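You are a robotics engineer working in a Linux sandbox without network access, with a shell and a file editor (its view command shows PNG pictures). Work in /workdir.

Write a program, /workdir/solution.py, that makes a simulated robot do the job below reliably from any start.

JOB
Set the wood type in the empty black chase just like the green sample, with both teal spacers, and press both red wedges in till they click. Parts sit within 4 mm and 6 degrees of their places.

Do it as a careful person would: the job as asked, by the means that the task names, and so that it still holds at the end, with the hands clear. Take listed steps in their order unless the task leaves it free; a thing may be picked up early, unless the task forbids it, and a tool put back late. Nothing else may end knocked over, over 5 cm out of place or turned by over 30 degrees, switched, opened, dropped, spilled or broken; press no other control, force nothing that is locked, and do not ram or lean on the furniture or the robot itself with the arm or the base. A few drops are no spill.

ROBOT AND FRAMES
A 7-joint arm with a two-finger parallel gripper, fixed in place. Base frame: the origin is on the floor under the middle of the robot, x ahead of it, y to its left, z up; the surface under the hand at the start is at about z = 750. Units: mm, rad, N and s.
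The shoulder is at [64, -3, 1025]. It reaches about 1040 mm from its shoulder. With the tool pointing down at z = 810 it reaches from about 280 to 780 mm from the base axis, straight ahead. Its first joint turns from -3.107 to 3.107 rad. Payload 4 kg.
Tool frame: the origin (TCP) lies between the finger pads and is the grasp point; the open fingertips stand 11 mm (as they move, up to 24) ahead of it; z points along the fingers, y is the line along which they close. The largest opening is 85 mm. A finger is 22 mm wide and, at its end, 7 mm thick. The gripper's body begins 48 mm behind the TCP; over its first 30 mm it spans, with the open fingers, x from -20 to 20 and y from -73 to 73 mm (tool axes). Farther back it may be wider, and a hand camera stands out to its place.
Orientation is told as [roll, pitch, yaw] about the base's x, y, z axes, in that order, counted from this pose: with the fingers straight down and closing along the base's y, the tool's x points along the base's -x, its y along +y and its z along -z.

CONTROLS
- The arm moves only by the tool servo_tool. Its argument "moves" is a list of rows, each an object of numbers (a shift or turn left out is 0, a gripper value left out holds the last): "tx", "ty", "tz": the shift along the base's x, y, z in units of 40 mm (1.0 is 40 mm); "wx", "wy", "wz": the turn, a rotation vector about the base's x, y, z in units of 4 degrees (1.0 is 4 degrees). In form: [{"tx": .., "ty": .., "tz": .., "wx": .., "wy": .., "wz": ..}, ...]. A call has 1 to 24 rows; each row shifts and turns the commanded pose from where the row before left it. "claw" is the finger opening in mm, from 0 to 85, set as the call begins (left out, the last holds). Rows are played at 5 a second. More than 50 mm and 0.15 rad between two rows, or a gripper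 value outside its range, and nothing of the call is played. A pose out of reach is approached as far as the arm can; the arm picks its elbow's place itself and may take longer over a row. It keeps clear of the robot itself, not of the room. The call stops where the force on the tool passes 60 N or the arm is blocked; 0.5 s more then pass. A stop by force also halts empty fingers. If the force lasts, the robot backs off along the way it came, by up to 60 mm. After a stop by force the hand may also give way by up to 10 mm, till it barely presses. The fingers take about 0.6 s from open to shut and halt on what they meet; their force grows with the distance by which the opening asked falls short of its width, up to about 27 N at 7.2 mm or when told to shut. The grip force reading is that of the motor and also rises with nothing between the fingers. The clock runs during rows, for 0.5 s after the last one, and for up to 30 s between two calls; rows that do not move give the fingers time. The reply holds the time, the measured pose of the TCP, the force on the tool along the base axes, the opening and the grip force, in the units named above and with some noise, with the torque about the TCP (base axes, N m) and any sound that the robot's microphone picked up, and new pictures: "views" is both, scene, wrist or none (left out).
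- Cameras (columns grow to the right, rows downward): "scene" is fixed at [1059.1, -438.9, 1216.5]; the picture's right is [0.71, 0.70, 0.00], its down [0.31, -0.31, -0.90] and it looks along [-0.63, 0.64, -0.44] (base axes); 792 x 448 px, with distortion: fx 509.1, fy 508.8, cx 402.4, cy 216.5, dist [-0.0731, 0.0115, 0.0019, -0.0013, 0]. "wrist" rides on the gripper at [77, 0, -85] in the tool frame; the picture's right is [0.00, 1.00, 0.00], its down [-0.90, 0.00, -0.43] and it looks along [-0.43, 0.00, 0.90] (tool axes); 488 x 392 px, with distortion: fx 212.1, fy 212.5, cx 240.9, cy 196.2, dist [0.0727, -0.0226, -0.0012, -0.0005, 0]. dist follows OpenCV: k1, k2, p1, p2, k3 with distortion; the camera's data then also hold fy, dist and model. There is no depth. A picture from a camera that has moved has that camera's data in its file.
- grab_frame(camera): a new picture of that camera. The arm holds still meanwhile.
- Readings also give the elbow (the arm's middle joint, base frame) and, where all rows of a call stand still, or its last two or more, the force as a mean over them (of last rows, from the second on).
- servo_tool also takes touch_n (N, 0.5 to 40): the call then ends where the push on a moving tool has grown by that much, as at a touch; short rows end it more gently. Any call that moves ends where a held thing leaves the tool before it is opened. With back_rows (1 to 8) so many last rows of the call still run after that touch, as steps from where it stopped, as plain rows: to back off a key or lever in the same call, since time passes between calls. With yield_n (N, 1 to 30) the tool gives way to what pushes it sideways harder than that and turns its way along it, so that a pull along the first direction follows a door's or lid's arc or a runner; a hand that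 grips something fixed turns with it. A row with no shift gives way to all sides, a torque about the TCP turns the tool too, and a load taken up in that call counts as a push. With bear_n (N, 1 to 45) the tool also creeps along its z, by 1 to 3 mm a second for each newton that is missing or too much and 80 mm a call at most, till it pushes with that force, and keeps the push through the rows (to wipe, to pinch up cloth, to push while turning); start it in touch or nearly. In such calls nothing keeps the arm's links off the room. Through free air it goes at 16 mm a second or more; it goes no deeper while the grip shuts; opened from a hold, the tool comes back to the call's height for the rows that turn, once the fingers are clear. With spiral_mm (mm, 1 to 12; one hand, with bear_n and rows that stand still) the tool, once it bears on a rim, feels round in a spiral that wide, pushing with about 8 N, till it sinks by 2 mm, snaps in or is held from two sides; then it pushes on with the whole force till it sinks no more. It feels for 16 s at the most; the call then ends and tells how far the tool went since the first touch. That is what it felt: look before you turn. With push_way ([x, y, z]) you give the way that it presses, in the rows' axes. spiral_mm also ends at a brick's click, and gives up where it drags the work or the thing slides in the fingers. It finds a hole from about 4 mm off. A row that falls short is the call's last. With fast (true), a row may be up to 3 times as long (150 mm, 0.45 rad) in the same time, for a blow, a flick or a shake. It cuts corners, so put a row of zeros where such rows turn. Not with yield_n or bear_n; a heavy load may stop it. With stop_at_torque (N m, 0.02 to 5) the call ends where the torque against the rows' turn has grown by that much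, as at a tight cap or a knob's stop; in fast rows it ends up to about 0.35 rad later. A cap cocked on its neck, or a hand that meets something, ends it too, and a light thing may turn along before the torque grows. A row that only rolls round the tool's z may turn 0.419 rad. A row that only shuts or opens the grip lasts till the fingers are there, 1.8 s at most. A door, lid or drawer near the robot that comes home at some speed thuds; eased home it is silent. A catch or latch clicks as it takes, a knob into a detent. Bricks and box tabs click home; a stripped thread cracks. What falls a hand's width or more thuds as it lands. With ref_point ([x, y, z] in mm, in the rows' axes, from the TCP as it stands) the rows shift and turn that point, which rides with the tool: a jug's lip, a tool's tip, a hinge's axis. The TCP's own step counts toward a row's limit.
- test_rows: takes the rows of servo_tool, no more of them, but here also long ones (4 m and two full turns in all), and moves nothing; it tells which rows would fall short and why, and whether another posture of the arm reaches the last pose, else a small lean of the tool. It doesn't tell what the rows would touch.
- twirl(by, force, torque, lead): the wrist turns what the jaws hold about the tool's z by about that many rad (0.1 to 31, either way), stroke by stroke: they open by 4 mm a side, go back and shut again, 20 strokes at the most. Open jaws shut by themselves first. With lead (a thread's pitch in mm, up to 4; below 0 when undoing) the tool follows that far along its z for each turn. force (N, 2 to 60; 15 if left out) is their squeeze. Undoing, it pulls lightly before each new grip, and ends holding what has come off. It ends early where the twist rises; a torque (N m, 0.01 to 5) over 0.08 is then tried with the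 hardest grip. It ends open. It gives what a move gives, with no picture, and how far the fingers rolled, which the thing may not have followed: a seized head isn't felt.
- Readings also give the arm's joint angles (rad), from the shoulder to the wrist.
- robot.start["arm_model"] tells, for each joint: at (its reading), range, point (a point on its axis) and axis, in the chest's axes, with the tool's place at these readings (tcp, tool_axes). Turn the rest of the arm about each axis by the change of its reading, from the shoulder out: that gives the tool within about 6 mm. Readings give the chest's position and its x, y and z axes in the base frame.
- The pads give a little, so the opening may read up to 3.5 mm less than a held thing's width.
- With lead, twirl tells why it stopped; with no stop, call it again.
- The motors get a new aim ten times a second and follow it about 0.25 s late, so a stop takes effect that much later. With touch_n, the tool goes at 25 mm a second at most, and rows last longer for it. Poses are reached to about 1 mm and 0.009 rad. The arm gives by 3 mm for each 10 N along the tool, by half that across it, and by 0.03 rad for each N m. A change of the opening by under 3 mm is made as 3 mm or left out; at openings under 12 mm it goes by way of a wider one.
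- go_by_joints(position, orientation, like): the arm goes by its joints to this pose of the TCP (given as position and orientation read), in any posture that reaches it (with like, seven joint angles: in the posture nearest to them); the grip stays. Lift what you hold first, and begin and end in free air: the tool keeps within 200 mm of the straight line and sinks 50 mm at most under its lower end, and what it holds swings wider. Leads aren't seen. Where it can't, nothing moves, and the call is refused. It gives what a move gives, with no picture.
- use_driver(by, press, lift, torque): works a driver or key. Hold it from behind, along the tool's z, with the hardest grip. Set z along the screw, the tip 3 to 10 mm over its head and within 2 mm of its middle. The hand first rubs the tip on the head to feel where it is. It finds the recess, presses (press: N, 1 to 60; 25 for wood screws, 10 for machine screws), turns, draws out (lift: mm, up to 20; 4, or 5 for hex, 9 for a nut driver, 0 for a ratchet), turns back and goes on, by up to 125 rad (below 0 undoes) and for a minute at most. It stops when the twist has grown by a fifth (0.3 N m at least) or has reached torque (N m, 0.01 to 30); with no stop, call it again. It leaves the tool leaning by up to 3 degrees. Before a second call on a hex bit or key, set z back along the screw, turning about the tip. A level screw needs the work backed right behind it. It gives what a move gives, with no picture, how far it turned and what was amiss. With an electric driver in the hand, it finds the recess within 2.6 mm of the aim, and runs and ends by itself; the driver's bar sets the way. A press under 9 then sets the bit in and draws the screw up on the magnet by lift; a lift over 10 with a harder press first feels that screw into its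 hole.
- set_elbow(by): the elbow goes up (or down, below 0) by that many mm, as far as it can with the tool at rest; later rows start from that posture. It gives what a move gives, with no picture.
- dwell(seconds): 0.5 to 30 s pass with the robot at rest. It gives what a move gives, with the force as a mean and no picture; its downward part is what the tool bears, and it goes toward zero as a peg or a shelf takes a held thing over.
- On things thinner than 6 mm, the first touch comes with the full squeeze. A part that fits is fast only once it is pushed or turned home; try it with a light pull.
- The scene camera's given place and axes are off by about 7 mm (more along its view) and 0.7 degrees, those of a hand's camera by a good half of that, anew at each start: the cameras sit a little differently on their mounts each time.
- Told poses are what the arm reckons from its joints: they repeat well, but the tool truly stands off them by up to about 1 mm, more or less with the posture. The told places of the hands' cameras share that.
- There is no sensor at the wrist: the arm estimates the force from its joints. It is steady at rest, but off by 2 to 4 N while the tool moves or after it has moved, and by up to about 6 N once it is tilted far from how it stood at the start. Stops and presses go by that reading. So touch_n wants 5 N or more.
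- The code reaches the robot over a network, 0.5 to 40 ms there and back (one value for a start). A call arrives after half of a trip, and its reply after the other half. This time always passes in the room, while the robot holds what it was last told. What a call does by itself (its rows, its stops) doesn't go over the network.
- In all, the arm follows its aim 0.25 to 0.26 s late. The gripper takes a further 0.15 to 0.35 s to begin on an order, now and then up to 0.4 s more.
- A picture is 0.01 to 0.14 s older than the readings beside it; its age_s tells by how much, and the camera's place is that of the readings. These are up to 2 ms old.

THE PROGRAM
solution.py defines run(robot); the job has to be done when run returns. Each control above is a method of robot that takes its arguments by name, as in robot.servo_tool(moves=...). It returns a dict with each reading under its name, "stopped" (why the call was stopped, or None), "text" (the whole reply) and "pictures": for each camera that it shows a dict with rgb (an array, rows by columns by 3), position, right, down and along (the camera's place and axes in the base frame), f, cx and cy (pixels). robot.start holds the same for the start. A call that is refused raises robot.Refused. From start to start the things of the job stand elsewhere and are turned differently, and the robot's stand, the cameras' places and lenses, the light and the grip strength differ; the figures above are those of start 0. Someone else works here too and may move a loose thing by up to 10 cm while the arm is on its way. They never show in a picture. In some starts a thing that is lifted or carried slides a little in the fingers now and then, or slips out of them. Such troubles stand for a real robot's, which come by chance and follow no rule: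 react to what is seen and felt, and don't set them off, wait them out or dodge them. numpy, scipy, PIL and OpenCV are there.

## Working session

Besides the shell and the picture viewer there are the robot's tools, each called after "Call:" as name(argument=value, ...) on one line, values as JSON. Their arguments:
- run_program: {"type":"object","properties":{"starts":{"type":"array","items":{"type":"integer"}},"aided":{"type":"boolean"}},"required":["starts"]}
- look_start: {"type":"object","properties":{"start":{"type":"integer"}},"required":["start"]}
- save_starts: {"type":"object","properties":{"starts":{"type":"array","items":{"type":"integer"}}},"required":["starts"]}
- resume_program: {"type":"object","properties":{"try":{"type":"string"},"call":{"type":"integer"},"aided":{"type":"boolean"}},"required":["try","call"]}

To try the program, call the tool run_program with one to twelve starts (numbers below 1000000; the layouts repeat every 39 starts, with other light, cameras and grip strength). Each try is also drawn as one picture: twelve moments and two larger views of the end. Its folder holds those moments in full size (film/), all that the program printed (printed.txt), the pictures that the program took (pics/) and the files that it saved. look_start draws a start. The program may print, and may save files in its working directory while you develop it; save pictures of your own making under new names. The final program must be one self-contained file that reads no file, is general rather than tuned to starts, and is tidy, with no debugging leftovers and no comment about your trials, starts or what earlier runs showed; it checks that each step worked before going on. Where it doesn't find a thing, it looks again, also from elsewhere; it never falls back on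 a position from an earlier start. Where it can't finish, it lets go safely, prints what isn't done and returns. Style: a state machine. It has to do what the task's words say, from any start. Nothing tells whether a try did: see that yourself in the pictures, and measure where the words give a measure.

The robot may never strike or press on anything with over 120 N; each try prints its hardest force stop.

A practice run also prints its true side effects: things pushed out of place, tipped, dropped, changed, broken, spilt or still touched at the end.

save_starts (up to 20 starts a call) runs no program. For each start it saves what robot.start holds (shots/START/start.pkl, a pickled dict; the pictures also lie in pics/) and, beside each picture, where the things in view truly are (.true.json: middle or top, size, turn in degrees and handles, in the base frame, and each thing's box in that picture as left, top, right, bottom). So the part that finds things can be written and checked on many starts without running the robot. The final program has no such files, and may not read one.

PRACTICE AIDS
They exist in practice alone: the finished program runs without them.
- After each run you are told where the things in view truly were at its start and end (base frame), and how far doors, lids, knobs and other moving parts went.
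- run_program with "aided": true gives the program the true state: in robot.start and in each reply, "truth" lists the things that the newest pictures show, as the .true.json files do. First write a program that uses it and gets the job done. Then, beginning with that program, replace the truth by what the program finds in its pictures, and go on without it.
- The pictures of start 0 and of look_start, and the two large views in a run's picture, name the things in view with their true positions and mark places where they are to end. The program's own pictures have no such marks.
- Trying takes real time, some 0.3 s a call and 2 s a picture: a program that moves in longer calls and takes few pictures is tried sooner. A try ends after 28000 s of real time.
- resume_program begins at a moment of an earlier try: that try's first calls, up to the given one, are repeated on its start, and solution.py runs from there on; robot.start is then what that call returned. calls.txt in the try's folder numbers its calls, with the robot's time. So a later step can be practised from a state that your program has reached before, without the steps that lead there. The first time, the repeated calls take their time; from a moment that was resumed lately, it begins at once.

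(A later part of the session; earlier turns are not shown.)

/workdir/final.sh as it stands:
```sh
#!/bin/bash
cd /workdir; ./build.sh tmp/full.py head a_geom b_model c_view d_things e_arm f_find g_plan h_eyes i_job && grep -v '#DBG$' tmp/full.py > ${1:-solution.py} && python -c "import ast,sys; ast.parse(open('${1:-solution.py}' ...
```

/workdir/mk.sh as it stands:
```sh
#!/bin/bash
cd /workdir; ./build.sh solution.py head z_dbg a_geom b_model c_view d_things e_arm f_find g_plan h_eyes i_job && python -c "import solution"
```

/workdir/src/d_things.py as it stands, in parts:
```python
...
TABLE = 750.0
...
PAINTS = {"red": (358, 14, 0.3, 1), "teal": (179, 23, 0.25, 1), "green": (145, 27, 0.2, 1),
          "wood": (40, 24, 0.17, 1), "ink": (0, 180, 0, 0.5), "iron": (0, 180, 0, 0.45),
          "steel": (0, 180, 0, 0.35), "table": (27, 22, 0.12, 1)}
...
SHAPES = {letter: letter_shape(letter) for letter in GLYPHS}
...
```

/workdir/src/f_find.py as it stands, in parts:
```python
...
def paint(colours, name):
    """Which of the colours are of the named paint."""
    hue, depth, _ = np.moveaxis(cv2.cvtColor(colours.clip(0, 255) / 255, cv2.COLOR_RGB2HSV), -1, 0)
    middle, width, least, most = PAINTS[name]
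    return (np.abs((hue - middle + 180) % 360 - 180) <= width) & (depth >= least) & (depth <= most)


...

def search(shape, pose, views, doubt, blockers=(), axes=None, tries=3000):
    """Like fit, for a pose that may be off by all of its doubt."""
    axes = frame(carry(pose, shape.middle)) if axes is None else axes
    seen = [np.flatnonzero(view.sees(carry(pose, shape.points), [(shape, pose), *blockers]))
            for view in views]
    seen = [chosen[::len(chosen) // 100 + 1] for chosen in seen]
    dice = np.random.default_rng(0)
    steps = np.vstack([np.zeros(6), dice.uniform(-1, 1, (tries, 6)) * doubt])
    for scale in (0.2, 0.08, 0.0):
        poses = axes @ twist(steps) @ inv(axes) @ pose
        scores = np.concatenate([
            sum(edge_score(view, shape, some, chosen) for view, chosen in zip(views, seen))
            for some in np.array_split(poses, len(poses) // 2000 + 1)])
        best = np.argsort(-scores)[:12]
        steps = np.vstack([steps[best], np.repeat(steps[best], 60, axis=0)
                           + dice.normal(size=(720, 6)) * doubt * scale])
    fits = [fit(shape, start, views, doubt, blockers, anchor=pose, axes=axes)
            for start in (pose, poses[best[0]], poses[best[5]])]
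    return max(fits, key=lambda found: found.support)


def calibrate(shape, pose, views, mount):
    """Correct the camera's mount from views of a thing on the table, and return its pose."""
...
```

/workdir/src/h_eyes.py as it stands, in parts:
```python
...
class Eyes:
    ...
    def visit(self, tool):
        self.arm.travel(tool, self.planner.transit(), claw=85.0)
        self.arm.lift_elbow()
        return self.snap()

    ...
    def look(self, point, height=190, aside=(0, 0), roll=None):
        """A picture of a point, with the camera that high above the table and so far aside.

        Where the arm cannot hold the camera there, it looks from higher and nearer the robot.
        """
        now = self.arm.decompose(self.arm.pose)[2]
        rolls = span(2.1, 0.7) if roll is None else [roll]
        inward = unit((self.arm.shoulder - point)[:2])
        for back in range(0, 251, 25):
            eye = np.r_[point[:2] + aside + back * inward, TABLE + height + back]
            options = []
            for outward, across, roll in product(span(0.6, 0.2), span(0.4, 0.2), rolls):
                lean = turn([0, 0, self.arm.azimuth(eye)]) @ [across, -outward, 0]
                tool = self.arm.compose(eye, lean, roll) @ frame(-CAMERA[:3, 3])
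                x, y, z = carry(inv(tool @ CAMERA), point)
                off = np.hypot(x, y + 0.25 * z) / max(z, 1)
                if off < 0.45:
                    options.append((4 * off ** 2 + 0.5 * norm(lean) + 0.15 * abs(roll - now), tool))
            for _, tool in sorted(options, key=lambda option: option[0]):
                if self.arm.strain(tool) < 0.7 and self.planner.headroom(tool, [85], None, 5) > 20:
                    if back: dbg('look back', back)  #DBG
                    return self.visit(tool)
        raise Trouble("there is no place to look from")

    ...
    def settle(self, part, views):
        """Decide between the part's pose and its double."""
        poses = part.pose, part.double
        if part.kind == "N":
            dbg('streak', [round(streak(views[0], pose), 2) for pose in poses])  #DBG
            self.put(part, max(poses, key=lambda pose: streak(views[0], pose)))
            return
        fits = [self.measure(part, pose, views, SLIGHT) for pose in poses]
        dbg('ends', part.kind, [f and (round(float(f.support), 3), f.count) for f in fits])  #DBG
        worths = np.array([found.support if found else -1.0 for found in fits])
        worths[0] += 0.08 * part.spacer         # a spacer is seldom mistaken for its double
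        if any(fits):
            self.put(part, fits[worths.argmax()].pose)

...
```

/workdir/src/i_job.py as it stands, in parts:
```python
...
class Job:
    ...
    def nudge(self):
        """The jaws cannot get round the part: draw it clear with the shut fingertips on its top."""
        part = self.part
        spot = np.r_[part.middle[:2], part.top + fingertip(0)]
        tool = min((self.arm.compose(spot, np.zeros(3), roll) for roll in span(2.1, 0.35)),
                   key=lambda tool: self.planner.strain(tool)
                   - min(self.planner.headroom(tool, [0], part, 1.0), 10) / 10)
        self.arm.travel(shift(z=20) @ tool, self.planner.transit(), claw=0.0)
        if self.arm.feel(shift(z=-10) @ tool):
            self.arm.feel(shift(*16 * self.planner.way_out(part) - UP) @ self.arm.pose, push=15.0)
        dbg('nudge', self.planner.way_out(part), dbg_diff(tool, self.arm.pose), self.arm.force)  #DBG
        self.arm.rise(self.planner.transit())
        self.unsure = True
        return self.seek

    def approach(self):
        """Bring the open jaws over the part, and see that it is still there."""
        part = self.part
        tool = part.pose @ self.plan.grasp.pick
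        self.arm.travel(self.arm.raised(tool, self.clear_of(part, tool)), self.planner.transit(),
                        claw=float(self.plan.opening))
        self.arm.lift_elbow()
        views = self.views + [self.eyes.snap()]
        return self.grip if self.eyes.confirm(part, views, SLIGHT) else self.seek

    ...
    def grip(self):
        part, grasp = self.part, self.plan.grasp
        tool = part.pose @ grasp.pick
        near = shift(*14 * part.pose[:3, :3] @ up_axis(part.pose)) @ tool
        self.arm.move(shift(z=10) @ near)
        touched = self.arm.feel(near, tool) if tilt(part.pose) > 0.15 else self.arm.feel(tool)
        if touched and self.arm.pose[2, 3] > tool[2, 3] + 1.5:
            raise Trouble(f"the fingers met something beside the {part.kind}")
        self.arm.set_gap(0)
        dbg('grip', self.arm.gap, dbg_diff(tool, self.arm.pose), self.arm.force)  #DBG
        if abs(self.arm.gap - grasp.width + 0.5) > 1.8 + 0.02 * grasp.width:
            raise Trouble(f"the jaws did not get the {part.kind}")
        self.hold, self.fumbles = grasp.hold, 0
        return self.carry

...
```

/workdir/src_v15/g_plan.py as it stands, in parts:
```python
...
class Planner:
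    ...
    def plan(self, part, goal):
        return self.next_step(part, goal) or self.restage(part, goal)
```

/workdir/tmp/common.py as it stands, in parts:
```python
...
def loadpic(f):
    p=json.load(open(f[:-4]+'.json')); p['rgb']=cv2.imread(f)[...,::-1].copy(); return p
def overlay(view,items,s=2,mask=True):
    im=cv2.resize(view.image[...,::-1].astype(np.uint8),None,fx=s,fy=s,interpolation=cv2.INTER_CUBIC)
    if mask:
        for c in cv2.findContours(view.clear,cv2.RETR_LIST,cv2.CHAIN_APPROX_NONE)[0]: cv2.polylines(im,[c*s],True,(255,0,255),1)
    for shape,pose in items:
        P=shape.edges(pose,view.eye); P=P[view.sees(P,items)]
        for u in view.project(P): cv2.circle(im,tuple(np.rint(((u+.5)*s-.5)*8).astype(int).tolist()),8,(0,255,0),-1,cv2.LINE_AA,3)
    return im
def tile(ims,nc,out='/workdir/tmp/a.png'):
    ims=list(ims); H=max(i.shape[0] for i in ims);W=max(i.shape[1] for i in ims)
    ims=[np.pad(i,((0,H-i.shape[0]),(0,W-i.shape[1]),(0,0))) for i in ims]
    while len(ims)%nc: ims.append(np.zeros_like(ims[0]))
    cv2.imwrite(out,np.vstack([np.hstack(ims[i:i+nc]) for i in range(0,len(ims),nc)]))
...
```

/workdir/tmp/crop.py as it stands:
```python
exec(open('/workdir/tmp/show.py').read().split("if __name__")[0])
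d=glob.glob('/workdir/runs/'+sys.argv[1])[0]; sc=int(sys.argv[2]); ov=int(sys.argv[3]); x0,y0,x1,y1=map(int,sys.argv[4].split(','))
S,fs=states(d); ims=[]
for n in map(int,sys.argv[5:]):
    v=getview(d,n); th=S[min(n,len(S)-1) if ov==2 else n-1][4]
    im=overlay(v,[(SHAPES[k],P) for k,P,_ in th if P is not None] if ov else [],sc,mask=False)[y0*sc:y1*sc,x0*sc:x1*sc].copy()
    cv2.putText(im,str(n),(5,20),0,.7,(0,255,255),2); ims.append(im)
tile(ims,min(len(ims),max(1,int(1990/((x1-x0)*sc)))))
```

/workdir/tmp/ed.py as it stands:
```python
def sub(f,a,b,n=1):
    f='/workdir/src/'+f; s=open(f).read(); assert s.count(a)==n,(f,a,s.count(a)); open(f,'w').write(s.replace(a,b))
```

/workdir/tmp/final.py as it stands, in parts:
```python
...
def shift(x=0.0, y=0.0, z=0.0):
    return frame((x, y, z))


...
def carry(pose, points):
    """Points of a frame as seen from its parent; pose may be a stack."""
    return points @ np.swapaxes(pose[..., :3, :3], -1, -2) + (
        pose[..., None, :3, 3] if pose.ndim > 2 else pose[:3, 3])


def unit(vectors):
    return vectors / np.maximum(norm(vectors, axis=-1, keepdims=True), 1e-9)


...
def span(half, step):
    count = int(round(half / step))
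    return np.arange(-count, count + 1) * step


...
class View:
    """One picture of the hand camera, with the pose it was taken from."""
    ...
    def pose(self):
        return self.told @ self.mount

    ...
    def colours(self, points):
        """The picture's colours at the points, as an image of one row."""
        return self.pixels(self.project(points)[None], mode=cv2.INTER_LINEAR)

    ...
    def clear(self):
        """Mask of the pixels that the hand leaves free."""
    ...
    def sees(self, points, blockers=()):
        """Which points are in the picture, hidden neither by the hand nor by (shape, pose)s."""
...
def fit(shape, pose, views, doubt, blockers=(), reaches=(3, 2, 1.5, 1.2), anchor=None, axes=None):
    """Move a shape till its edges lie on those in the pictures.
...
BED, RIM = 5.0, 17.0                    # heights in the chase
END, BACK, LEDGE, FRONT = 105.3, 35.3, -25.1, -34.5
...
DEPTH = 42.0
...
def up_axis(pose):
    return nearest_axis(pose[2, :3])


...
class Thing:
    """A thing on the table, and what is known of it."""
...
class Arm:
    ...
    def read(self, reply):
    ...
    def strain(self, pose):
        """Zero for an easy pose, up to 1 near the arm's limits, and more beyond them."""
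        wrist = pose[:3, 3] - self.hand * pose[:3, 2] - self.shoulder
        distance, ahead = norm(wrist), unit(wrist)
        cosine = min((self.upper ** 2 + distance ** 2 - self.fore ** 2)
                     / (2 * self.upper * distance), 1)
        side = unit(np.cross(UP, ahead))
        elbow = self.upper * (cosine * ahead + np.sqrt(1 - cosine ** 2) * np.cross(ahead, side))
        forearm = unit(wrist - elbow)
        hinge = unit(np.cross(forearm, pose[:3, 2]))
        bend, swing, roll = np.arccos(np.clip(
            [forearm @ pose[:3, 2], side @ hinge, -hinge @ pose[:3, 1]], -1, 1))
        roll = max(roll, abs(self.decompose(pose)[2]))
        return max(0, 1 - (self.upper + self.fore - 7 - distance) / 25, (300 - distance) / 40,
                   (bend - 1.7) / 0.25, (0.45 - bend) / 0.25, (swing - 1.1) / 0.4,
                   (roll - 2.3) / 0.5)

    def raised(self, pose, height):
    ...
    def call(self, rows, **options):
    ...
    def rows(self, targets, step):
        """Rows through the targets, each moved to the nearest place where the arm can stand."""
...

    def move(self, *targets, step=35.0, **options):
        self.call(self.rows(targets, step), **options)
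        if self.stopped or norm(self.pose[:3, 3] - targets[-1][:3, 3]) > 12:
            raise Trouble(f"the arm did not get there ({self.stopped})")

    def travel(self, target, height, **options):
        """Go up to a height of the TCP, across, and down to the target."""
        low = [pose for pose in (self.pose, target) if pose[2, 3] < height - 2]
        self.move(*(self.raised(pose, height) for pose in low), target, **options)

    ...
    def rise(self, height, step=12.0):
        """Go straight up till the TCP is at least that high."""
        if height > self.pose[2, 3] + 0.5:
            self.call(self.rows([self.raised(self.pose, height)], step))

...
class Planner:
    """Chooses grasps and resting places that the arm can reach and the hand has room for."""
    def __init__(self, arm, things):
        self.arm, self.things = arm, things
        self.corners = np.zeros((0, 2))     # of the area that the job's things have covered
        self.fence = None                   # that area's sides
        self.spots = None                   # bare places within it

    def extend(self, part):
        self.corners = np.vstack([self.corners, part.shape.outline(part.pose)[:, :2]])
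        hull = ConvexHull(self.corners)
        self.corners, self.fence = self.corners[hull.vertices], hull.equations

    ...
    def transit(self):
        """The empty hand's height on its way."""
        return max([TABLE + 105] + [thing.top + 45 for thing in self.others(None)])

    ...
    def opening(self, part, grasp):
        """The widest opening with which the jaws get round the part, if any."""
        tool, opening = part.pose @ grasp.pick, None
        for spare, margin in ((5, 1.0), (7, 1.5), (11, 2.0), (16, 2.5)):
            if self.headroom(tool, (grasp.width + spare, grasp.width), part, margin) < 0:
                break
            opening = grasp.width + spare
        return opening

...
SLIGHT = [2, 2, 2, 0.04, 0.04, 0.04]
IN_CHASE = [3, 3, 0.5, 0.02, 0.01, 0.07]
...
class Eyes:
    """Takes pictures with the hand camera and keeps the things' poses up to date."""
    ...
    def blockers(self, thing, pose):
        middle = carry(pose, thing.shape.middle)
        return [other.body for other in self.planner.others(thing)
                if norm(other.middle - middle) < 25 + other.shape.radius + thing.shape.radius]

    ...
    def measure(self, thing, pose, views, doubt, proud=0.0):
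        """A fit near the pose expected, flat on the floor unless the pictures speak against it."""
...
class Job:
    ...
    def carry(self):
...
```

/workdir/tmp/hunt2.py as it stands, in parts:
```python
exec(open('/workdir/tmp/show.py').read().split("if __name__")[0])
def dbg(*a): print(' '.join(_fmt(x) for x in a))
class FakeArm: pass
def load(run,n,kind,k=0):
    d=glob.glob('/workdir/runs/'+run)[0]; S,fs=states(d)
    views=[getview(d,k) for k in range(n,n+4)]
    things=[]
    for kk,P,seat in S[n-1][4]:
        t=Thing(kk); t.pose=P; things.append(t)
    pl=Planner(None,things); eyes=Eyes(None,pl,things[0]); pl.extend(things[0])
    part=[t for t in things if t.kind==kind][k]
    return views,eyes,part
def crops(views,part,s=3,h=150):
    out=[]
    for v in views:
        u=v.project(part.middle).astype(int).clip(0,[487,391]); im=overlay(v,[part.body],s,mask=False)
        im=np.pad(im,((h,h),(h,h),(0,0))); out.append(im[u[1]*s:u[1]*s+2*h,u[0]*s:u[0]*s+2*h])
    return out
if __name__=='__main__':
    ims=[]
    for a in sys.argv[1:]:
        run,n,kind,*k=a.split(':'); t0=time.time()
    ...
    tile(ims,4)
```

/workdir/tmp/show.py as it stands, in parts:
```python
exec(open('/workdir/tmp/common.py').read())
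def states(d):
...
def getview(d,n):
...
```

View /workdir/tmp/a.png

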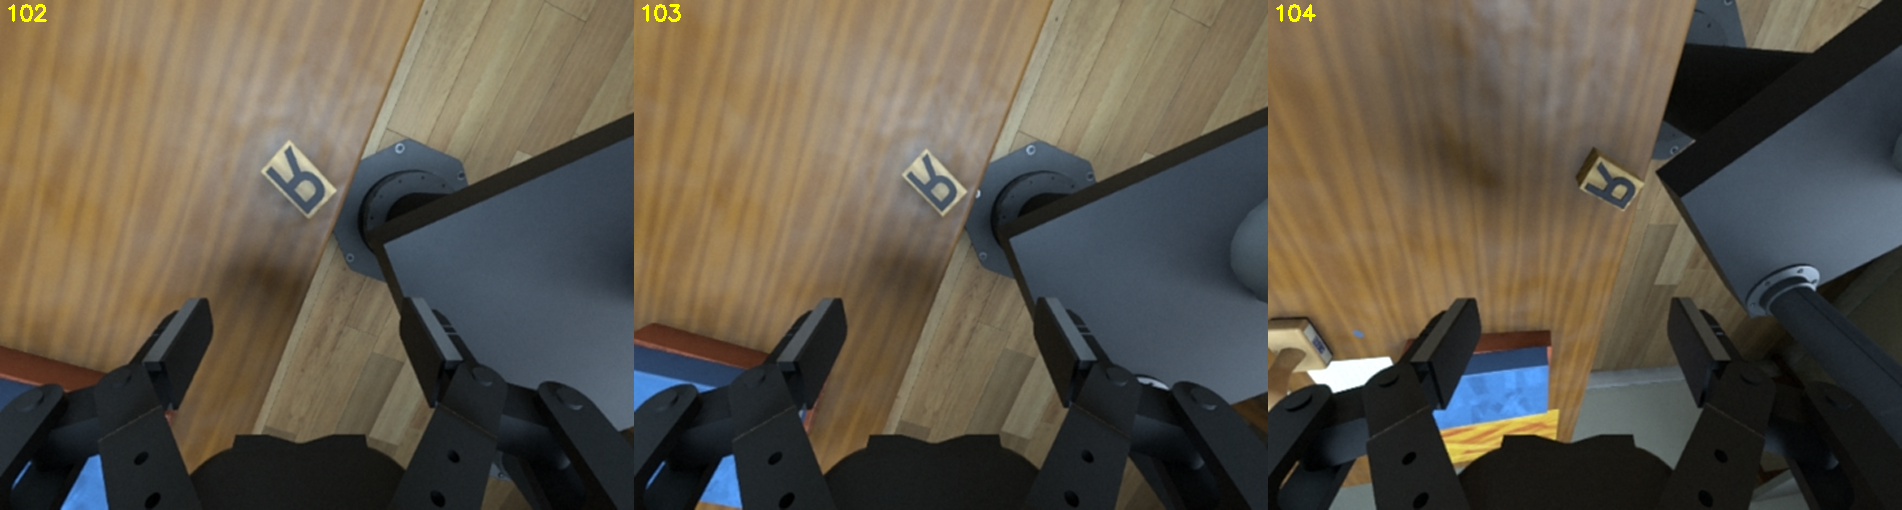

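```bash
cd /workdir && python - <<'EOF'
exec(open('/workdir/tmp/ed.py').read())
sub('d_things.py','"wood": (40, 24, 0.17, 1)','"wood": (44, 28, 0.08, 1)')
sub('e_arm.py','''        return max(0, 1 - (self.upper + self.fore - 7 - distance) / 25, (300 - distance) / 40,
                   (bend - 1.7) / 0.25, (0.45 - bend) / 0.25, (swing - 1.1) / 0.4,
                   (roll - 2.3) / 0.5)
''','''        return max(0, 1 - (self.upper + self.fore - 7 - distance) / 25, (300 - distance) / 40,
                   (bend - 1.7) / 0.25, (0.45 - bend) / 0.25, (swing - 1.1) / 0.4,
                   (roll - 2.3) / 0.5, (280 - norm(pose[:2, 3] - self.shoulder[:2])) / 40)
''')
sub('e_arm.py','''    def move(self, *targets, step=35.0, **options):
        self.call(self.rows(targets, step), **options)
        if self.stopped or norm(self.pose[:3, 3] - targets[-1][:3, 3]) > 12:
''','''    def move(self, *targets, step=35.0, slack=12.0, **options):
        self.call(self.rows(targets, step), **options)
        if self.stopped or norm(self.pose[:3, 3] - targets[-1][:3, 3]) > slack:
''')
sub('h_eyes.py','''        self.arm.travel(tool, self.planner.transit(), claw=85.0)
''','''        """A picture from this pose of the tool, or from as near it as the arm gets."""
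        self.arm.travel(tool, self.planner.transit(), slack=np.inf, claw=85.0)
''')
sub('h_eyes.py','''it looks from higher and nearer the robot.''','''it looks from higher and an easier distance.''')
sub('h_eyes.py','''        inward = unit((self.arm.shoulder - point)[:2])
        for back in range(0, 251, 25):
            eye = np.r_[point[:2] + aside + back * inward, TABLE + height + back]
''','''        away = (point - self.arm.shoulder)[:2] + aside
        easier = unit(away) * np.sign(500 - norm(away))
        for back in range(0, 251, 25):
            eye = np.r_[point[:2] + aside + back * easier, TABLE + height + back]
''')
sub('g_plan.py','''        self.spots = None                   # bare places within it
''','''        self.spots = None                   # bare places within it
        self.tried = []                     # the tool's axes in the grips since the last good one
''')
sub('g_plan.py','''        """The widest opening with which the jaws get round the part, if any."""
        tool, opening = part.pose @ grasp.pick, None
''','''        """The widest opening that gets round the part; none for a grip that has failed twice."""
        tool, opening = part.pose @ grasp.pick, None
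        if sum(norm(tool[:3, :3] - axes) < 0.8 for axes in self.tried) > 1:
            return None
''')
sub('i_job.py','''        tool = part.pose @ self.plan.grasp.pick
        self.arm.travel(''','''        tool = part.pose @ self.plan.grasp.pick
        self.planner.tried.append(tool[:3, :3])
        self.arm.travel(''')
sub('i_job.py','''        self.hold, self.fumbles = grasp.hold, 0
''','''        self.hold, self.fumbles, self.planner.tried = grasp.hold, 0, []
''')
sub('i_job.py','''        self.arm.rise(self.planner.transit())
        self.unsure = True
        return self.seek
''','''        self.arm.rise(self.planner.transit())
        self.unsure, self.planner.tried = True, []
        return self.seek
''')
EOF
./mk.sh; ./final.sh tmp/final.py; awk 'length>100' tmp/final.py; cat tmp/looktest.py; python tmp/health.py '026*' | cut -c1-420; grep -c "look back" runs/02[456]*/debug.txt | awk -F: '$2>0' | tr '\n' ' '; grep -h "look back" runs/02[3456]*/debug.txt | sort | uniq -c
```

```text
exec(open('/workdir/tmp/common.py').read())
import collections
class R: pass
backs=collections.Counter()
def dbg(*a): backs[(tag,a[1])]+=1
for s in range(39):
    r=R(); r.start=pickle.load(open(f'shots/{s}/start.pkl','rb')); arm=Arm(r)
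    things=[]
    for k,P in truth(s):
        t=Thing(k); t.pose=P; things.append(t)
    chase=[t for t in things if t.kind=='chase'][0]
    pl=Planner(arm,things); eyes=Eyes(arm,pl,chase)
    for t in things: pl.extend(t)
    def visit(tool): arm.pose=tool; backs[(tag,'n')]+=1
    eyes.visit=visit; arm.pose=arm.compose(np.r_[400,400,950.],np.zeros(3),0)
    middle=chase.middle; outward=unit((middle-arm.shoulder)[:2])
    try:
        tag='cal'
        for way, roll in ((0, -2), (2.5, -1.2), (0, 0), (np.pi, 0), (-2.5, 1.2), (0, 2)): eyes.look(middle, 230, turn([0, 0, way])[:2, :2] @ outward * 70, roll)
        tag='across'
        for x in (-90,0,90):
            for way in (0,np.pi,.7): eyes.across_chase(carry(chase.pose,np.r_[x,0,15]),way)
        for t in things:
            if t is chase: continue
            tag='locate'; eyes.look(t.middle,t.top-TABLE+155+.6*t.shape.radius)
            tag='circle'; eyes.circle(t)
            if t.kind=='wedge':
                tag='wedge'
                for side in (-90,90): eyes.look(t.middle,150,t.pose[:2,0]*side)
    except Trouble as e: print(s,tag,e)
print(sorted(backs.items(),key=str))
runs/024_start123/debug.txt:3 runs/024_start124/debug.txt:2 runs/024_start125/debug.txt:2 runs/024_start127/debug.txt:3 runs/024_start129/debug.txt:6 runs/024_start131/debug.txt:3 runs/024_start132/debug.txt:7 runs/024_start133/debug.txt:6 runs/024_start134/debug.txt:5 runs/025_start136/debug.txt:4 runs/025_start137/debug.txt:4 runs/025_start140/debug.txt:2 runs/025_start141/debug.txt:3 runs/026_start144/debug.txt:20 runs/026_start148/debug.txt:5 runs/026_start150/debug.txt:3       2 look back 100
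     20 look back 125
     39 look back 25
     26 look back 50
      9 look back 75Traceback (most recent call last):
  File "/workdir/tmp/health.py", line 22, in <module>
    a,b=map(float,l.split()[1:])
    ^^^
ValueError: could not convert string to float: '[np.float64(-0.07),'
```

```bash
cd /workdir && sed -i "s/dbg('streak', \[round(streak(views\[0\], pose), 2) for pose in poses\])/dbg('streak', *[streak(views[0], pose) for pose in poses])/" src/h_eyes.py && ./mk.sh && sed -i 's/a,b=map(float,l.split()\[1:\])/a,b=map(float,__import__("re").findall(r"-?\\d+\\.\\d+",l))/' tmp/health.py && python tmp/health.py '026*' | cut -c1-520
sed -i "s/def visit(tool): arm.pose=tool; /def visit(tool): arm.pose=tool; RR.append(norm(tool[:2,3]-arm.shoulder[:2])); /; s/^class R: pass/class R: pass\nRR=[];PR=[]/; s/^            tag='locate';/            PR.append(norm((t.middle-arm.shoulder)[:2])); tag='locate';/" tmp/looktest.py; echo "print(np.sort(RR)[:12],np.sort(PR)[:12])" >> tmp/looktest.py; time python tmp/looktest.py
```

```text
026_start143 cpu 314 surv 2 seek:block refind 0.36 [0.5 1.7 1.0 -1.9 0.8 -1.2] seek:stick ends:stick[0.906, 0.933] seek:wedge rev:block(0.00,0.00,0.00)
026_start144 cpu 321 surv 2 loc:N(0.99,1.00,0.51) seek:N seek:N streak [np.float64(0.01), np.float64(0.0)] app:N(0.42,0.56,1.00) seek:N streak [np.float64(-0.05), np.float64(-0.03)] streak [np.float64(-0.05), np.float64(-0.03)] seek:N streak [np.float64(0.0), np.float64(-0.0)] loc:E(0.89,0.89,0.54) seek:E loc:D(0.88,0.91,0.20) seek:D loc:R(1.00,1.00,0.28) seek:R seek:R seek:R seek:R seek:R seek:R seek:R seek:R seek:R seek:R seek:R seek:R seek:R seek:R seek:R seek:R seek:R seek:R seek:R seek:R seek:R
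026_start145 cpu 289 surv 1 seek:R seek:R seek:block seek:stick rev:block(0.00,0.00,0.00) seek:wedge rev:block(0.00,0.00,0.00)
026_start146 cpu 461 surv 4 seek:E rev:S(0.00,0.00,0.00) seek:D rev:S(0.00,0.00,0.00) seek:R rev:S(0.00,0.00,0.00) seek:A seek:block rev:S(0.00,0.00,0.00) seek:stick loc:stick(0.62,0.62,0.56) app:stick(0.42,0.47,0.59) seek:stick seek:stick seek:wedge rev:S(0.00,0.00,0.00) off:stick(4.33) rev:S(0.00,0.00,0.00)
026_start147 cpu 492 surv 1 seek:R ends:R[0.855, 0.838] ends:R[0.888, 0.888] loc:R(0.57,0.57,0.00) seek:R ends:R[0.936, 0.936] seek:A seek:A seek:A seek:A seek:A off:S(3.22) seek:G rev:S(0.00,0.00,0.00) rev:N(0.81,0.82,0.00) seek:block seek:stick seek:stick rev:S(1.00,1.00,0.00) ends:stick[0.903, 0.903] seek:stick seek:wedge off:stick(4.66)
026_start148 cpu 328 surv 2 seek:G seek:block seek:block seek:stick seek:stick seek:wedge seek:wedge off:stick(4.33) seek:wedge
026_start149 cpu 349 surv 2 seek:S seek:N streak [np.float64(-0.0), np.float64(0.0)] seek:block seek:stick seek:stick seek:wedge seek:wedge seek:wedge off:stick(4.46)
026_start150 cpu 236 surv 1 seek:block rev:block(0.81,0.89,0.50) seek:stick ver:stick(0.62,0.61,0.87) rev:block(1.00,0.00,0.64) off:stick(4.95) rev:block(1.00,0.00,1.00) off:stick(6.18) off:stick(9.03) off:stick(6.07) seek:wedge seek:stick off:stick(9.73) rev:block(1.00,0.00,1.00) off:stick(6.28) rev:block(1.00,0.00,1.00) off:wedge(3.08)
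[(('across', 'n'), 351), (('across', 25), 8), (('cal', 'n'), 234), (('cal', 100), 2), (('cal', 25), 8), (('cal', 50), 20), (('cal', 75), 6), (('circle', 'n'), 1716), (('circle', 25), 27), (('locate', 'n'), 429), (('wedge', 'n'), 156), (('wedge', 25), 8), (('wedge', 50), 5)]
[254.331 258.497 264.381 287.458 288.634 290.466 292.791 293.173 294.846 297.604 298.756 300.548] [308.34  312.586 318.578 319.328 324.515 327.166 328.677 330.258 339.45  346.965 359.489 364.625]
real	0m57.592s
user	0m57.509s
sys	0m0.146s
```

```bash
cd /workdir && awk '/== locate stick/{f=1} f' runs/026_start150/debug.txt | grep -v "^ hunt\|^measure [SNEDRAG] \|^seat [A-Z]\|^chase\|block\|^spot\|^carry at\|== choose\|== carry\|== inspect\|== approach\|== plan_step\|^press" | sed 's/ cpu.*//; s/stopped in row.*tool /STOP /' | cut -c1-125 | awk '/^snap/{s=$2; next} {if(s){printf "[%s] ", s; s=""} print}' | head -90
```

```text
== locate stick
[59] measure stick 1 flat sup 1.00 1.00 184 worst 1.00 col 1.00 d [0.0 0.2 0.1 -0.0 0.0 -0.0]
measure stick 1 flat sup 1.00 1.00 184 worst 1.00 col 1.00 d [-0.0 -0.0 0.0 -0.0 -0.0 0.0]
measure stick 1 flat sup 0.68 0.66 186 worst 0.68 col 0.71 d [3.0 -3.2 -2.8 -0.0 0.0 0.0]
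ends stick [(1.0, 184), (0.677, 186)]
plan 0.30 True 29.80 [-8.0 0.0 34.7 0.0 0.0 0.0] [596.8 255.8 754.4 -0.0 -0.1 132.8]
[60] measure stick 2 flat sup 1.00 1.00 366 worst 1.00 col 1.00 d [0.1 -0.1 -0.0 0.0 0.0 0.0]
== grip stick
grip 14.10 [0.8 0.8 -0.2 0.3 0.2 0.1] [-1.2 0.6 1.0]
TROUBLE forced drop 
== recover stick
[61] == seek stick
[65] measure stick 4 flat sup 0.34 0.37 659 worst 0.32 col 0.10 d [-0.3 2.8 0.6 0.0 0.1 -5.2]
seat stick inf False
measure stick 4 flat sup 0.65 0.65 1140 worst 0.56 col 0.85 d [-0.1 0.1 0.0 0.5 -0.1 -0.0]
measure stick 4 flat sup 0.65 0.65 1140 worst 0.57 col 0.85 d [0.0 -0.0 -0.0 -0.0 -0.0 -0.0]
measure stick 4 FREE sup 0.33 0.57 1139 worst 0.43 col 0.73 d [-1.0 -3.4 0.1 -18.6 0.0 -0.1]
ends stick [(0.657, 1140), None]
plan 0.30 True 29.80 [-8.0 0.0 34.7 0.0 0.0 0.0] [598.3 256.0 754.3 -0.1 0.1 132.7]
[66] measure stick 5 flat sup 0.67 0.68 1322 worst 0.56 col 0.85 d [0.0 0.1 0.0 -0.0 -0.0 -0.0]
== grip stick
grip 14.10 [-0.3 0.5 -1.1 -0.2 0.2 -0.2] [-0.6 0.6 1.6]
[67] in_hand stick 0.89 0.63 140 [0.3 -0.5 1.2 0.1 -0.5 0.1]
== insert stick
drop 14.01
leg [-5.8 4.0 14.5 0.1 0.0 0.3] [-0.2 -0.6 0.5] None [0.1 -0.3 0.5]
leg [-5.9 1.3 15.5 0.3 0.0 -0.1] [-0.1 1.1 -0.5] None [-2.2 -2.0 -0.0]
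leg [-5.8 1.1 15.3 -0.3 0.3 0.0] [-0.3 -0.9 -0.3] None [-2.0 -1.7 -0.9]
leg [-5.8 1.4 15.0 -0.5 5.3 0.1] [-0.1 -0.5 0.0] None [-0.1 -0.2 0.2]
leg [2.6 2.4 14.9 0.0 5.4 0.0] [0.4 0.1 0.2] None [-0.2 -0.6 -1.5]
== verify stick
[68] measure stick 1 flat sup 0.62 0.65 182 worst 0.61 col 0.87 d [-1.6 -3.1 0.0 0.0 0.0 -0.1]
seat stick 3.74 [-1.6 -3.1 0.0 0.0 0.0 -0.1]
== review stick
[69] measure stick 1 FREE sup 0.69 0.86 139 worst 0.87 col 0.85 d [2.6 -0.1 0.1 -2.2 -2.0 0.9]
seat stick 4.95 [2.6 -0.1 0.1 -2.2 -2.0 0.9]
[70] == locate wedge
[71] measure wedge 1 flat sup 0.99 0.99 108 worst 0.98 col 1.00 d [-1.1 0.0 0.1 -0.0 -0.2 0.0]
[73] measure wedge 3 flat sup 0.90 0.91 394 worst 0.85 col 1.00 d [0.3 0.1 0.0 -0.0 -0.0 -0.0]
measure wedge 3 flat sup 0.90 0.91 394 worst 0.86 col 1.00 d [-0.0 -0.0 0.0 0.0 0.0 0.0]
measure wedge 3 flat sup 0.85 0.87 394 worst 0.81 col 1.00 d [-0.0 0.1 -0.2 0.0 -0.0 -0.0]
ends wedge [(0.911, 394), (0.86, 394)]
plan -2.67 False 55.74 [0.0 20.5 11.4 -69.3 -69.3 -69.3] [416.9 463.2 755.8 89.4 11.8 11.8]
[74] measure wedge 4 flat sup 0.88 0.90 545 worst 0.82 col 1.00 d [-0.0 0.1 0.0 -0.0 0.0 -0.0]
== grip wedge
grip 39.90 [-1.1 -0.0 0.1 -0.0 -0.1 -0.0] [-0.3 0.6 0.4]
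[75] in_hand wedge 0.88 0.81 151 [0.2 0.5 0.4 0.2 0.1 -0.2]
== set_down wedge
set_down [-0.5 -0.1 -0.3 -0.0 0.2 0.2] None [-0.5 0.8 1.8]
== locate wedge
[76] measure wedge 1 flat sup 0.94 0.97 110 worst 0.95 col 1.00 d [-0.4 0.0 -0.6 -0.0 -0.1 0.0]
[78] measure wedge 3 flat sup 0.91 0.93 394 worst 0.87 col 1.00 d [0.1 0.2 -0.1 0.0 0.1 0.0]
measure wedge 3 flat sup 0.91 0.93 394 worst 0.87 col 1.00 d [-0.0 0.0 -0.0 0.0 -0.0 0.0]
measure wedge 3 flat sup 0.85 0.85 397 worst 0.79 col 1.00 d [-0.1 0.2 -0.2 0.0 0.2 0.0]
ends wedge [(0.918, 394), (0.857, 397)]
plan -3.23 False 55.74 [0.0 20.8 25.1 -39.0 39.0 83.8] [419.8 452.2 750.0 -0.0 -0.0 -120.0]
[79] measure wedge 4 flat sup 0.92 0.91 553 worst 0.88 col 1.00 d [-0.2 -0.1 0.0 0.0 -0.1 0.0]
== grip wedge
grip 39.90 [-0.0 -0.5 -0.5 -0.1 -0.1 0.1] [-0.4 0.2 0.4]
[80] in_hand wedge 0.91 0.71 159 [-0.2 0.7 -0.2 -0.1 -0.3 -0.1]
== set_down wedge
set_down [-0.5 0.9 0.1 0.1 0.2 -0.3] None [0.6 1.3 4.6]
== locate wedge
[81] measure wedge 1 flat sup 0.98 0.99 94 worst 0.98 col 1.00 d [0.5 -0.5 0.0 0.0 0.0 -0.1]
[83] measure wedge 3 flat sup 0.92 0.91 363 worst 0.87 col 1.00 d [-0.3 -0.1 -0.0 0.0 -0.0 0.5]
measure wedge 3 flat sup 0.93 0.91 363 worst 0.87 col 1.00 d [0.0 -0.0 -0.0 -0.0 -0.0 -0.0]
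measure wedge 3 FREE sup 0.41 0.62 549 worst 0.51 col 1.00 d [-0.1 -2.0 -0.4 -8.5 0.6 0.5]
ends wedge [(0.931, 363), (0.613, 549)]
plan 0.00 True 55.74 [0.0 0.0 37.6 -0.0 -0.0 -90.0] [549.4 285.9 753.6 0.2 -0.0 -47.2]
[84] measure wedge 4 flat sup 0.85 0.83 522 worst 0.75 col 1.00 d [-0.2 -0.1 0.3 0.0 -0.0 -0.0]
== grip wedge
grip 39.90 [0.3 0.6 0.4 0.2 0.2 -0.2] [-0.0 1.1 1.0]
[85] in_hand wedge 0.96 0.44 159 [0.1 -0.9 1.3 0.0 3.9 0.1]
== insert wedge
drop 4.76
leg [2.6 -3.4 15.9 0.3 -9.1 0.2] [-0.0 -0.0 1.1] None [-0.7 1.3 0.5]
leg [2.3 1.1 16.6 -0.2 -9.4 -0.3] [1.2 -0.4 0.3] None [-0.7 -0.2 -0.3]
leg [2.4 -0.5 12.1 -0.2 -8.8 0.2] [-0.3 0.1 -0.1] None [-0.9 1.0 0.3]
leg [-0.5 0.2 11.7 0.4 -9.1 0.0] [-0.1 0.2 0.3] None [-0.4 -0.1 0.3]
REPLY STOP got None t 697.50 [550.3 287.5 801.0] 39.90
leg [-0.7 -0.3 8.0 -0.3 -0.3 -0.1] [-0.3 -0.5 -3.2] None [-1.8 0.5 -0.2]
REPLY STOP got None t 699.50 [550.6 287.5 800.9] 39.90
leg [-0.5 -0.1 7.9 -0.3 -0.6 -0.1] [-0.1 -0.8 -3.2] None [-1.1 0.5 0.3]
== verify wedge
[86] measure wedge 1 flat sup 0.97 0.96 101 worst 0.97 col 1.00 d [0.8 0.1 1.4 -0.1 0.1 -1.1]
seat wedge 2.69 [0.8 0.1 2.4 -0.1 0.1 -1.1]
== review wedge
[87] measure stick 1 FREE sup 0.66 0.82 153 worst 0.80 col 0.86 d [2.4 2.4 0.0 -2.2 -1.8 0.8]
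seat stick 6.18 [2.4 2.4 0.0 -2.2 -1.8 0.8]
measure wedge 1 flat sup 0.91 0.94 136 worst 0.93 col 1.00 d [-0.2 0.5 -0.0 -0.1 0.2 0.3]
```

```bash
cd /workdir && python tmp/crop.py 026_start150 2 2 70,60,420,300 59 62 69 87 | tail -1; cp tmp/a.png tmp/b.png;  python tmp/crop.py 026_start150 2 0 70,60,420,300 59 62 69 87; python -c "
import cv2,numpy as np
a=cv2.imread('/workdir/tmp/a.png');print(a.shape)"
```

```text
(960, 1400, 3)
```

View /workdir/tmp/a.png

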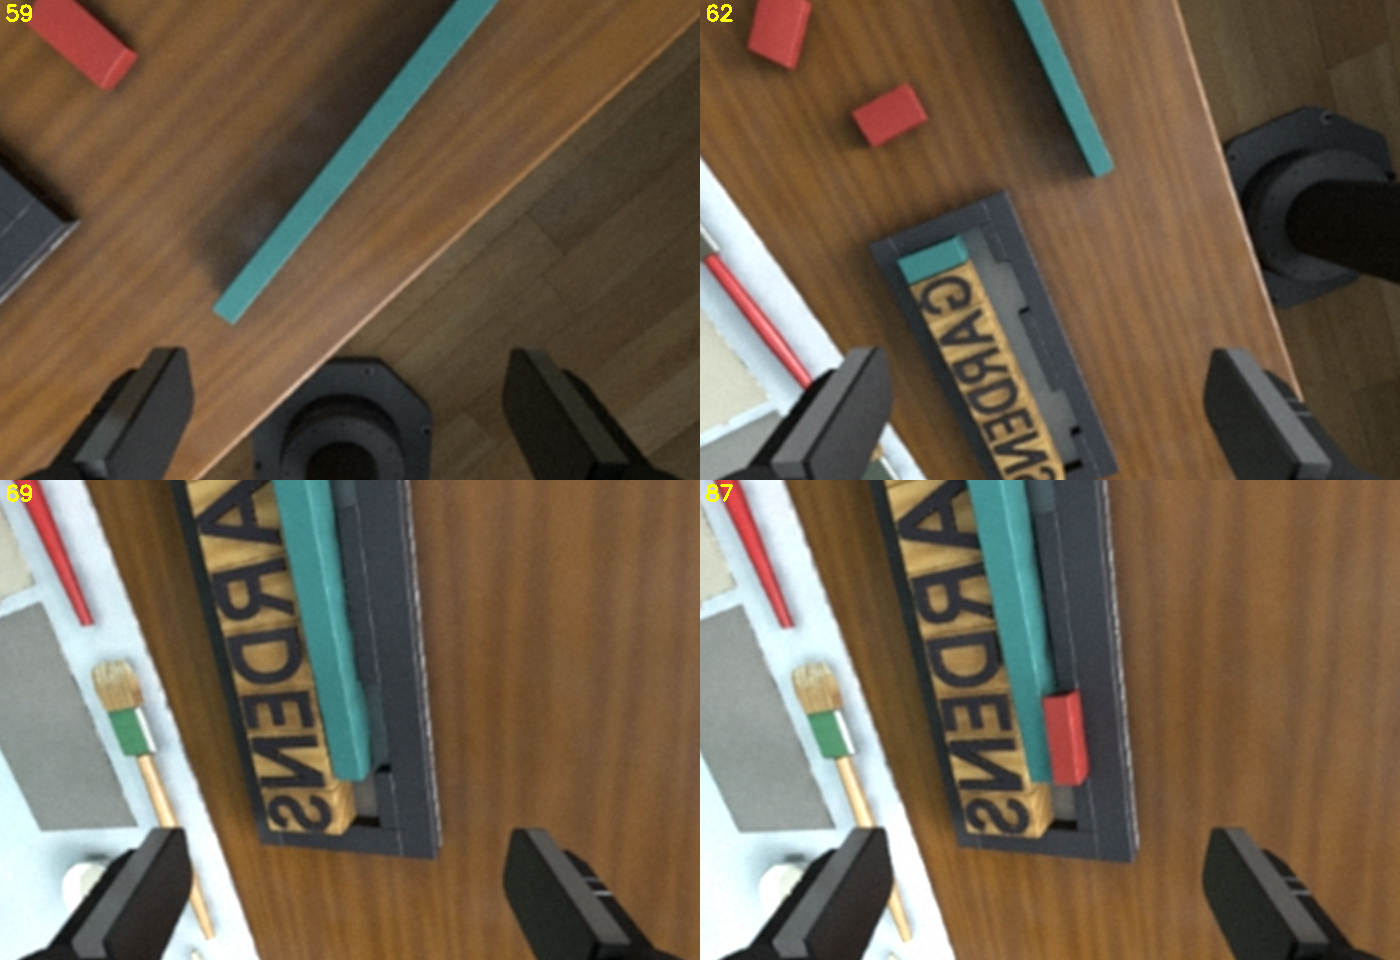

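```bash
cd /workdir && python tmp/hunt2.py 026_start150:62:stick | cut -c1-130; python - <<'EOF'
exec(open('/workdir/tmp/show.py').read().split("if __name__")[0])
d='/workdir/runs/026_start150'; S,fs=states(d)
P=[p for k,p,_ in S[65][4] if k=='stick'][0]
tile([overlay(getview(d,n),[(SHAPES['stick'],P)],1,mask=False) for n in (62,63,64,65)],4)
EOF
```

```text
026_start150:62:stick [644.442 116.046 760.   ]
 hunt 0.70 worth 0.22 sup 0.59 looks 0.63 [672.2 38.2 775.5] [-0.0 0.0 1.0] 12.18 139.76
 hunt 0.55 worth 0.09 sup 0.46 looks 0.45 [675.0 42.5 777.4] [0.0 1.0 -0.0] 39.17 -39.91
 hunt 0.55 worth 0.10 sup 0.46 looks 0.46 [674.3 42.9 775.2] [-0.0 1.0 0.0] 39.21 140.09
 hunt 0.51 worth 0.14 sup 0.49 looks 0.54 [673.0 39.7 777.1] [0.0 0.0 1.0] 10.67 -40.27
 hunt 0.51 worth 0.11 sup 0.54 looks 0.49 [701.9 14.9 794.0] [-0.0 0.0 1.0] 24.22 141.44
 hunt 0.51 worth 0.14 sup 0.49 looks 0.54 [673.2 39.6 777.4] [-0.0 -0.0 1.0] 11.05 139.82
 hunt 0.50 worth 0.12 sup 0.54 looks 0.49 [701.9 15.0 794.3] [0.0 -0.0 1.0] 25.17 -38.41
 hunt 0.46 worth 0.07 sup 0.47 looks 0.34 [674.5 40.7 779.4] [0.0 1.0 0.0] 14.93 -39.84
 hunt 0.46 worth 0.22 sup 0.62 looks 0.59 [645.7 60.0 759.6] [0.0 -0.0 1.0] 3.42 -41.46
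 hunt 0.46 worth 0.24 sup 0.65 looks 0.61 [647.7 59.3 759.9] [-0.0 -0.0 1.0] 0.56 138.61
 hunt 0.46 worth 0.10 sup 0.59 looks 0.33 [611.8 90.0 759.6] [0.0 0.0 1.0] 3.23 138.45
 hunt 0.41 worth 0.07 sup 0.48 looks 0.31 [668.9 37.2 781.2] [-0.0 1.0 -0.0] 14.20 139.44
measure stick 4 flat sup 0.65 0.65 1140 worst 0.56 col 0.85 d [-0.1 0.1 0.0 0.5 -0.1 -0.0]
 -> True [647.762  59.264 759.981] 12.7 s
```

View /workdir/tmp/a.png

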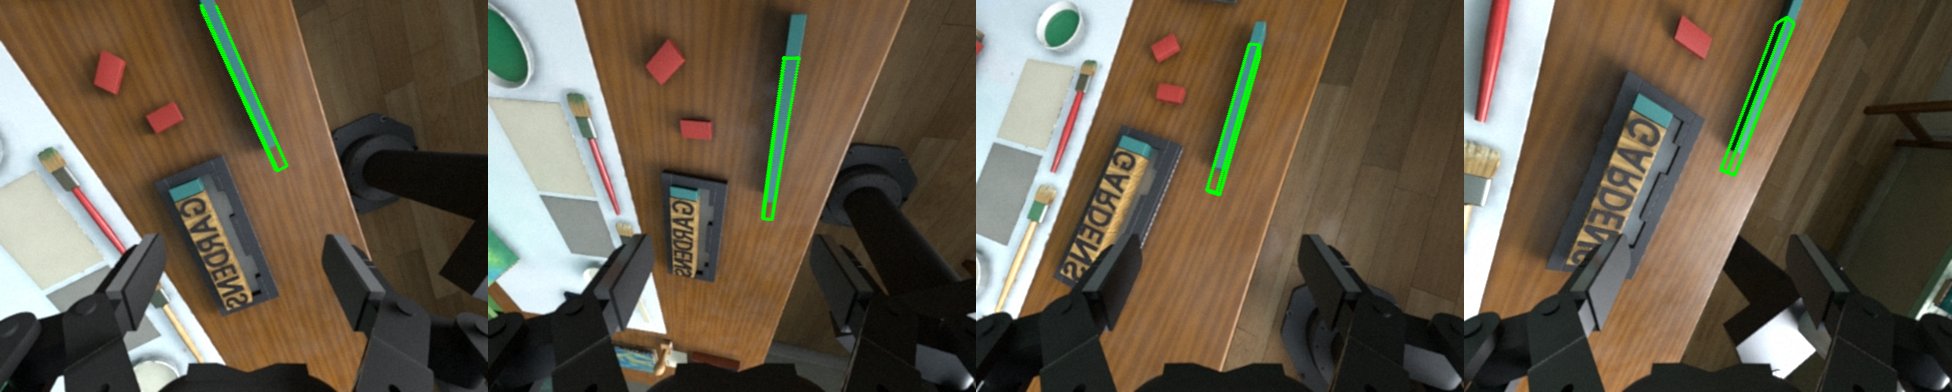

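```bash
cd /workdir && python - <<'EOF'
exec(open('/workdir/tmp/ed.py').read())
sub('f_find.py','''def search(shape, pose, views,''','''def overhang(views, shape, pose, blockers):
    """How far a long shape has to move along itself to cover the stretch that shows its paint."""
    length, slides = round(shape.size[0]), span(80, 1)
    along = np.arange(length + len(slides) - 1.0)
    points = carry(pose, shape.middle + up_axis(pose) * shape.size / 2
                   + np.outer(along - along.mean(), [1, 0, 0]))
    votes = sum(view.sees(points, blockers) * (2 * paint(view.colours(points), shape.paint)[0] - 1)
                for view in views)
    return slides[np.argmax(np.convolve(votes, np.ones(length), "valid") - 0.3 * np.abs(slides))]


def search(shape, pose, views,''')
sub('f_find.py','''    return max(fits, key=lambda found: found.support)


def calibrate''','''    found = max(fits, key=lambda found: found.support)
    slide = overhang(views, shape, found.pose, blockers) if shape is SHAPES["stick"] else 0
    if slide: dbg('overhang', slide)  #DBG
    if abs(slide) > 4:
        return fit(shape, found.pose @ shift(slide), views, doubt, blockers, axes=axes)
    return found


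def calibrate''')
EOF
./mk.sh; ./final.sh tmp/final.py; awk 'length>100' tmp/final.py; python tmp/hunt2.py 026_start150:62:stick | cut -c1-130 | grep -v overhang | sort -k4 -r | head -5
cat > tmp/over.py <<'EOF'
exec(open('/workdir/tmp/show.py').read().split("if __name__")[0])
log=[]
def dbg(*a):
    if a[0]=='overhang': log.append(a[1])
for g in sys.argv[1:]:
  for d in sorted(glob.glob('/workdir/runs/'+g)):
    L=open(d+'/debug.txt').read().split('\n'); S,fs=states(d); n=0; res=[]; done=set()
    for i,l in enumerate(L):
        if l.startswith('snap'): n=int(l.split()[1])
        if l.startswith('measure stick') and n<len(S) and n not in done and float(l.split()[5])>0.55:
            done.add(n); N=int(l.split()[2]); seat=L[i+1].startswith('seat')
            if N>1 and not seat and not L[i-1].startswith(' hunt'): N=1
            views=[View(loadpic(fs[k-1]),S[k-1][2],S[k-1][3]) for k in range(n-N+1,n+1)]
            things=[]
            for kk,P,st in S[n][4]:
                t=Thing(kk); t.pose=P; t.seat=np.eye(4) if st else None; things.append(t)
            pl=Planner(None,things); eyes=Eyes(None,pl,things[0]); pl.extend(things[0])
            part=[t for t in things if t.kind=='stick'][0]
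            pose=things[0].pose@shift(0,BACK-DEPTH-.2-6.9,BED) if seat else part.pose
            log.clear(); f=eyes.measure(part,pose,views,IN_CHASE if seat else SLIGHT)
            o=[]
            if seat:
                for s in (-15,15):
                    P=pose@shift(s); o.append(overhang(views,part.shape,P,eyes.blockers(part,P))+s)
            res.append('%s%d:%d%s'%('s' if seat else 'T',n,log[0] if log else 0,'(%d,%d)'%tuple(o) if o and max(map(abs,o))>7 else ''))
    print(d[-12:],' '.join(res))
EOF
(OMP_NUM_THREADS=1 python tmp/over.py '026*' '024*12[3-5]' > tmp/r1.txt & OMP_NUM_THREADS=1 python tmp/over.py '025*' '024*12[6-9]' > tmp/r2.txt; wait); cat tmp/r1.txt tmp/r2.txt
```

```text
measure stick 4 flat sup 0.77 0.78 1064 worst 0.67 col 1.00 d [0.0 0.1 -0.0 0.6 -0.1 0.0]
026_start150:62:stick [644.442 116.046 760.   ]
 hunt 0.46 worth 0.53 sup 0.78 looks 0.95 [672.1 37.8 760.0] [-0.0 -0.0 1.0] 0.64 138.61
 hunt 0.46 worth 0.52 sup 0.78 looks 0.95 [672.1 37.8 760.0] [-0.0 -0.0 1.0] 0.70 138.62
 hunt 0.46 worth 0.52 sup 0.77 looks 0.95 [672.1 37.8 760.0] [0.0 0.0 1.0] 0.62 -41.39
026_start143 T84:0 T85:49 T96:0 T97:5 T99:-7 T100:56 T102:-3 T103:-59 T105:0 T106:0 s108:0 s109:0 s126:0 s138:-1 s146:0
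026_start144 
026_start145 T69:0 T70:0 T80:0 T81:0 T83:0 T84:80 T86:12 T87:80 T89:0 T90:0 s92:0 s93:-2 s105:0 s112:-2 s130:0
026_start146 T132:0 T133:0 s138:80(-3,95) T150:80 T179:-1 T180:-1 s182:0 s183:0 s195:2 s203:0 s215:0 s216:2
026_start147 T125:0 T126:0 T131:0 T135:0 T136:0 T140:0 T141:1 T143:-3 T144:-80 T146:0 T147:-59 T149:0 T150:0 s155:0(1,15) T156:0 s158:0 s159:0 s176:0 s183:0 s200:0
026_start148 T78:0 T79:0 T84:0 T85:0 s90:80(65,95) T112:0 T113:-80 T115:0 T116:-80 T118:0 T119:0 s121:0 s122:0 s134:0 s141:0 s153:0 s166:0
026_start149 T95:0 T96:0 T101:0 T105:0 T106:0 s108:0 s109:0 s125:0 s137:0 s155:0
026_start150 T59:0 T60:25 T65:-33 T66:-34 s68:29(27,27) s69:26(29,29) s87:26(29,29) s88:31(24,24) s89:31(29,29) s99:27(28,28) T100:-2 s102:2 s103:-2 s104:0 s111:-2 s129:-1
024_start123 T64:0 T65:0 s67:0 s68:0(-15,4) s85:0 s97:0
024_start124 T67:0 T68:0 s70:0 s71:1 s88:0 s105:0
024_start125 T68:0 T69:0 s71:0 s72:-1 s84:-1 s96:-1
025_start135 T70:0 T71:0 s73:0 s74:0 s86:0 s98:0
025_start136 T99:0 T100:80 T105:0 T106:0 s108:0 s109:-1 s121:-1 s133:0 s145:0 s152:0
025_start137 T72:0 T73:0 s75:0 s76:0 s102:0 s109:0 s126:0
025_start138 T66:0 T67:0 s69:0 s70:-3 s83:0 s90:0 s106:0 s118:0
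025_start139 T95:0 T96:0 s101:0(-95,15) T105:0 T106:0 T109:0 T110:-80 T112:0 T113:-57 T115:0 T116:0 s118:0 s119:0 s131:0 s147:0 s159:0 s166:0
025_start140 T123:0 T124:0 s126:0 s127:0 s139:0 s151:0
025_start141 T105:0 T106:0 s108:0 s109:-2 s121:-1 s144:-1
025_start142 T88:0 T89:0 s91:0 s92:0 s104:0 s116:0 s123:0
024_start126 T53:0 T54:0 s56:0 s57:2 s75:0 s92:0 s93:2
024_start127 T62:0 T63:0 s65:0 s66:0 s78:0 s95:0
024_start128 T72:0 T73:0 s75:-1(-8,0) s76:0 s88:1 s105:1
024_start129 T64:0 T65:0 s67:0 s68:-2 s86:1 s98:2 s100:2
```

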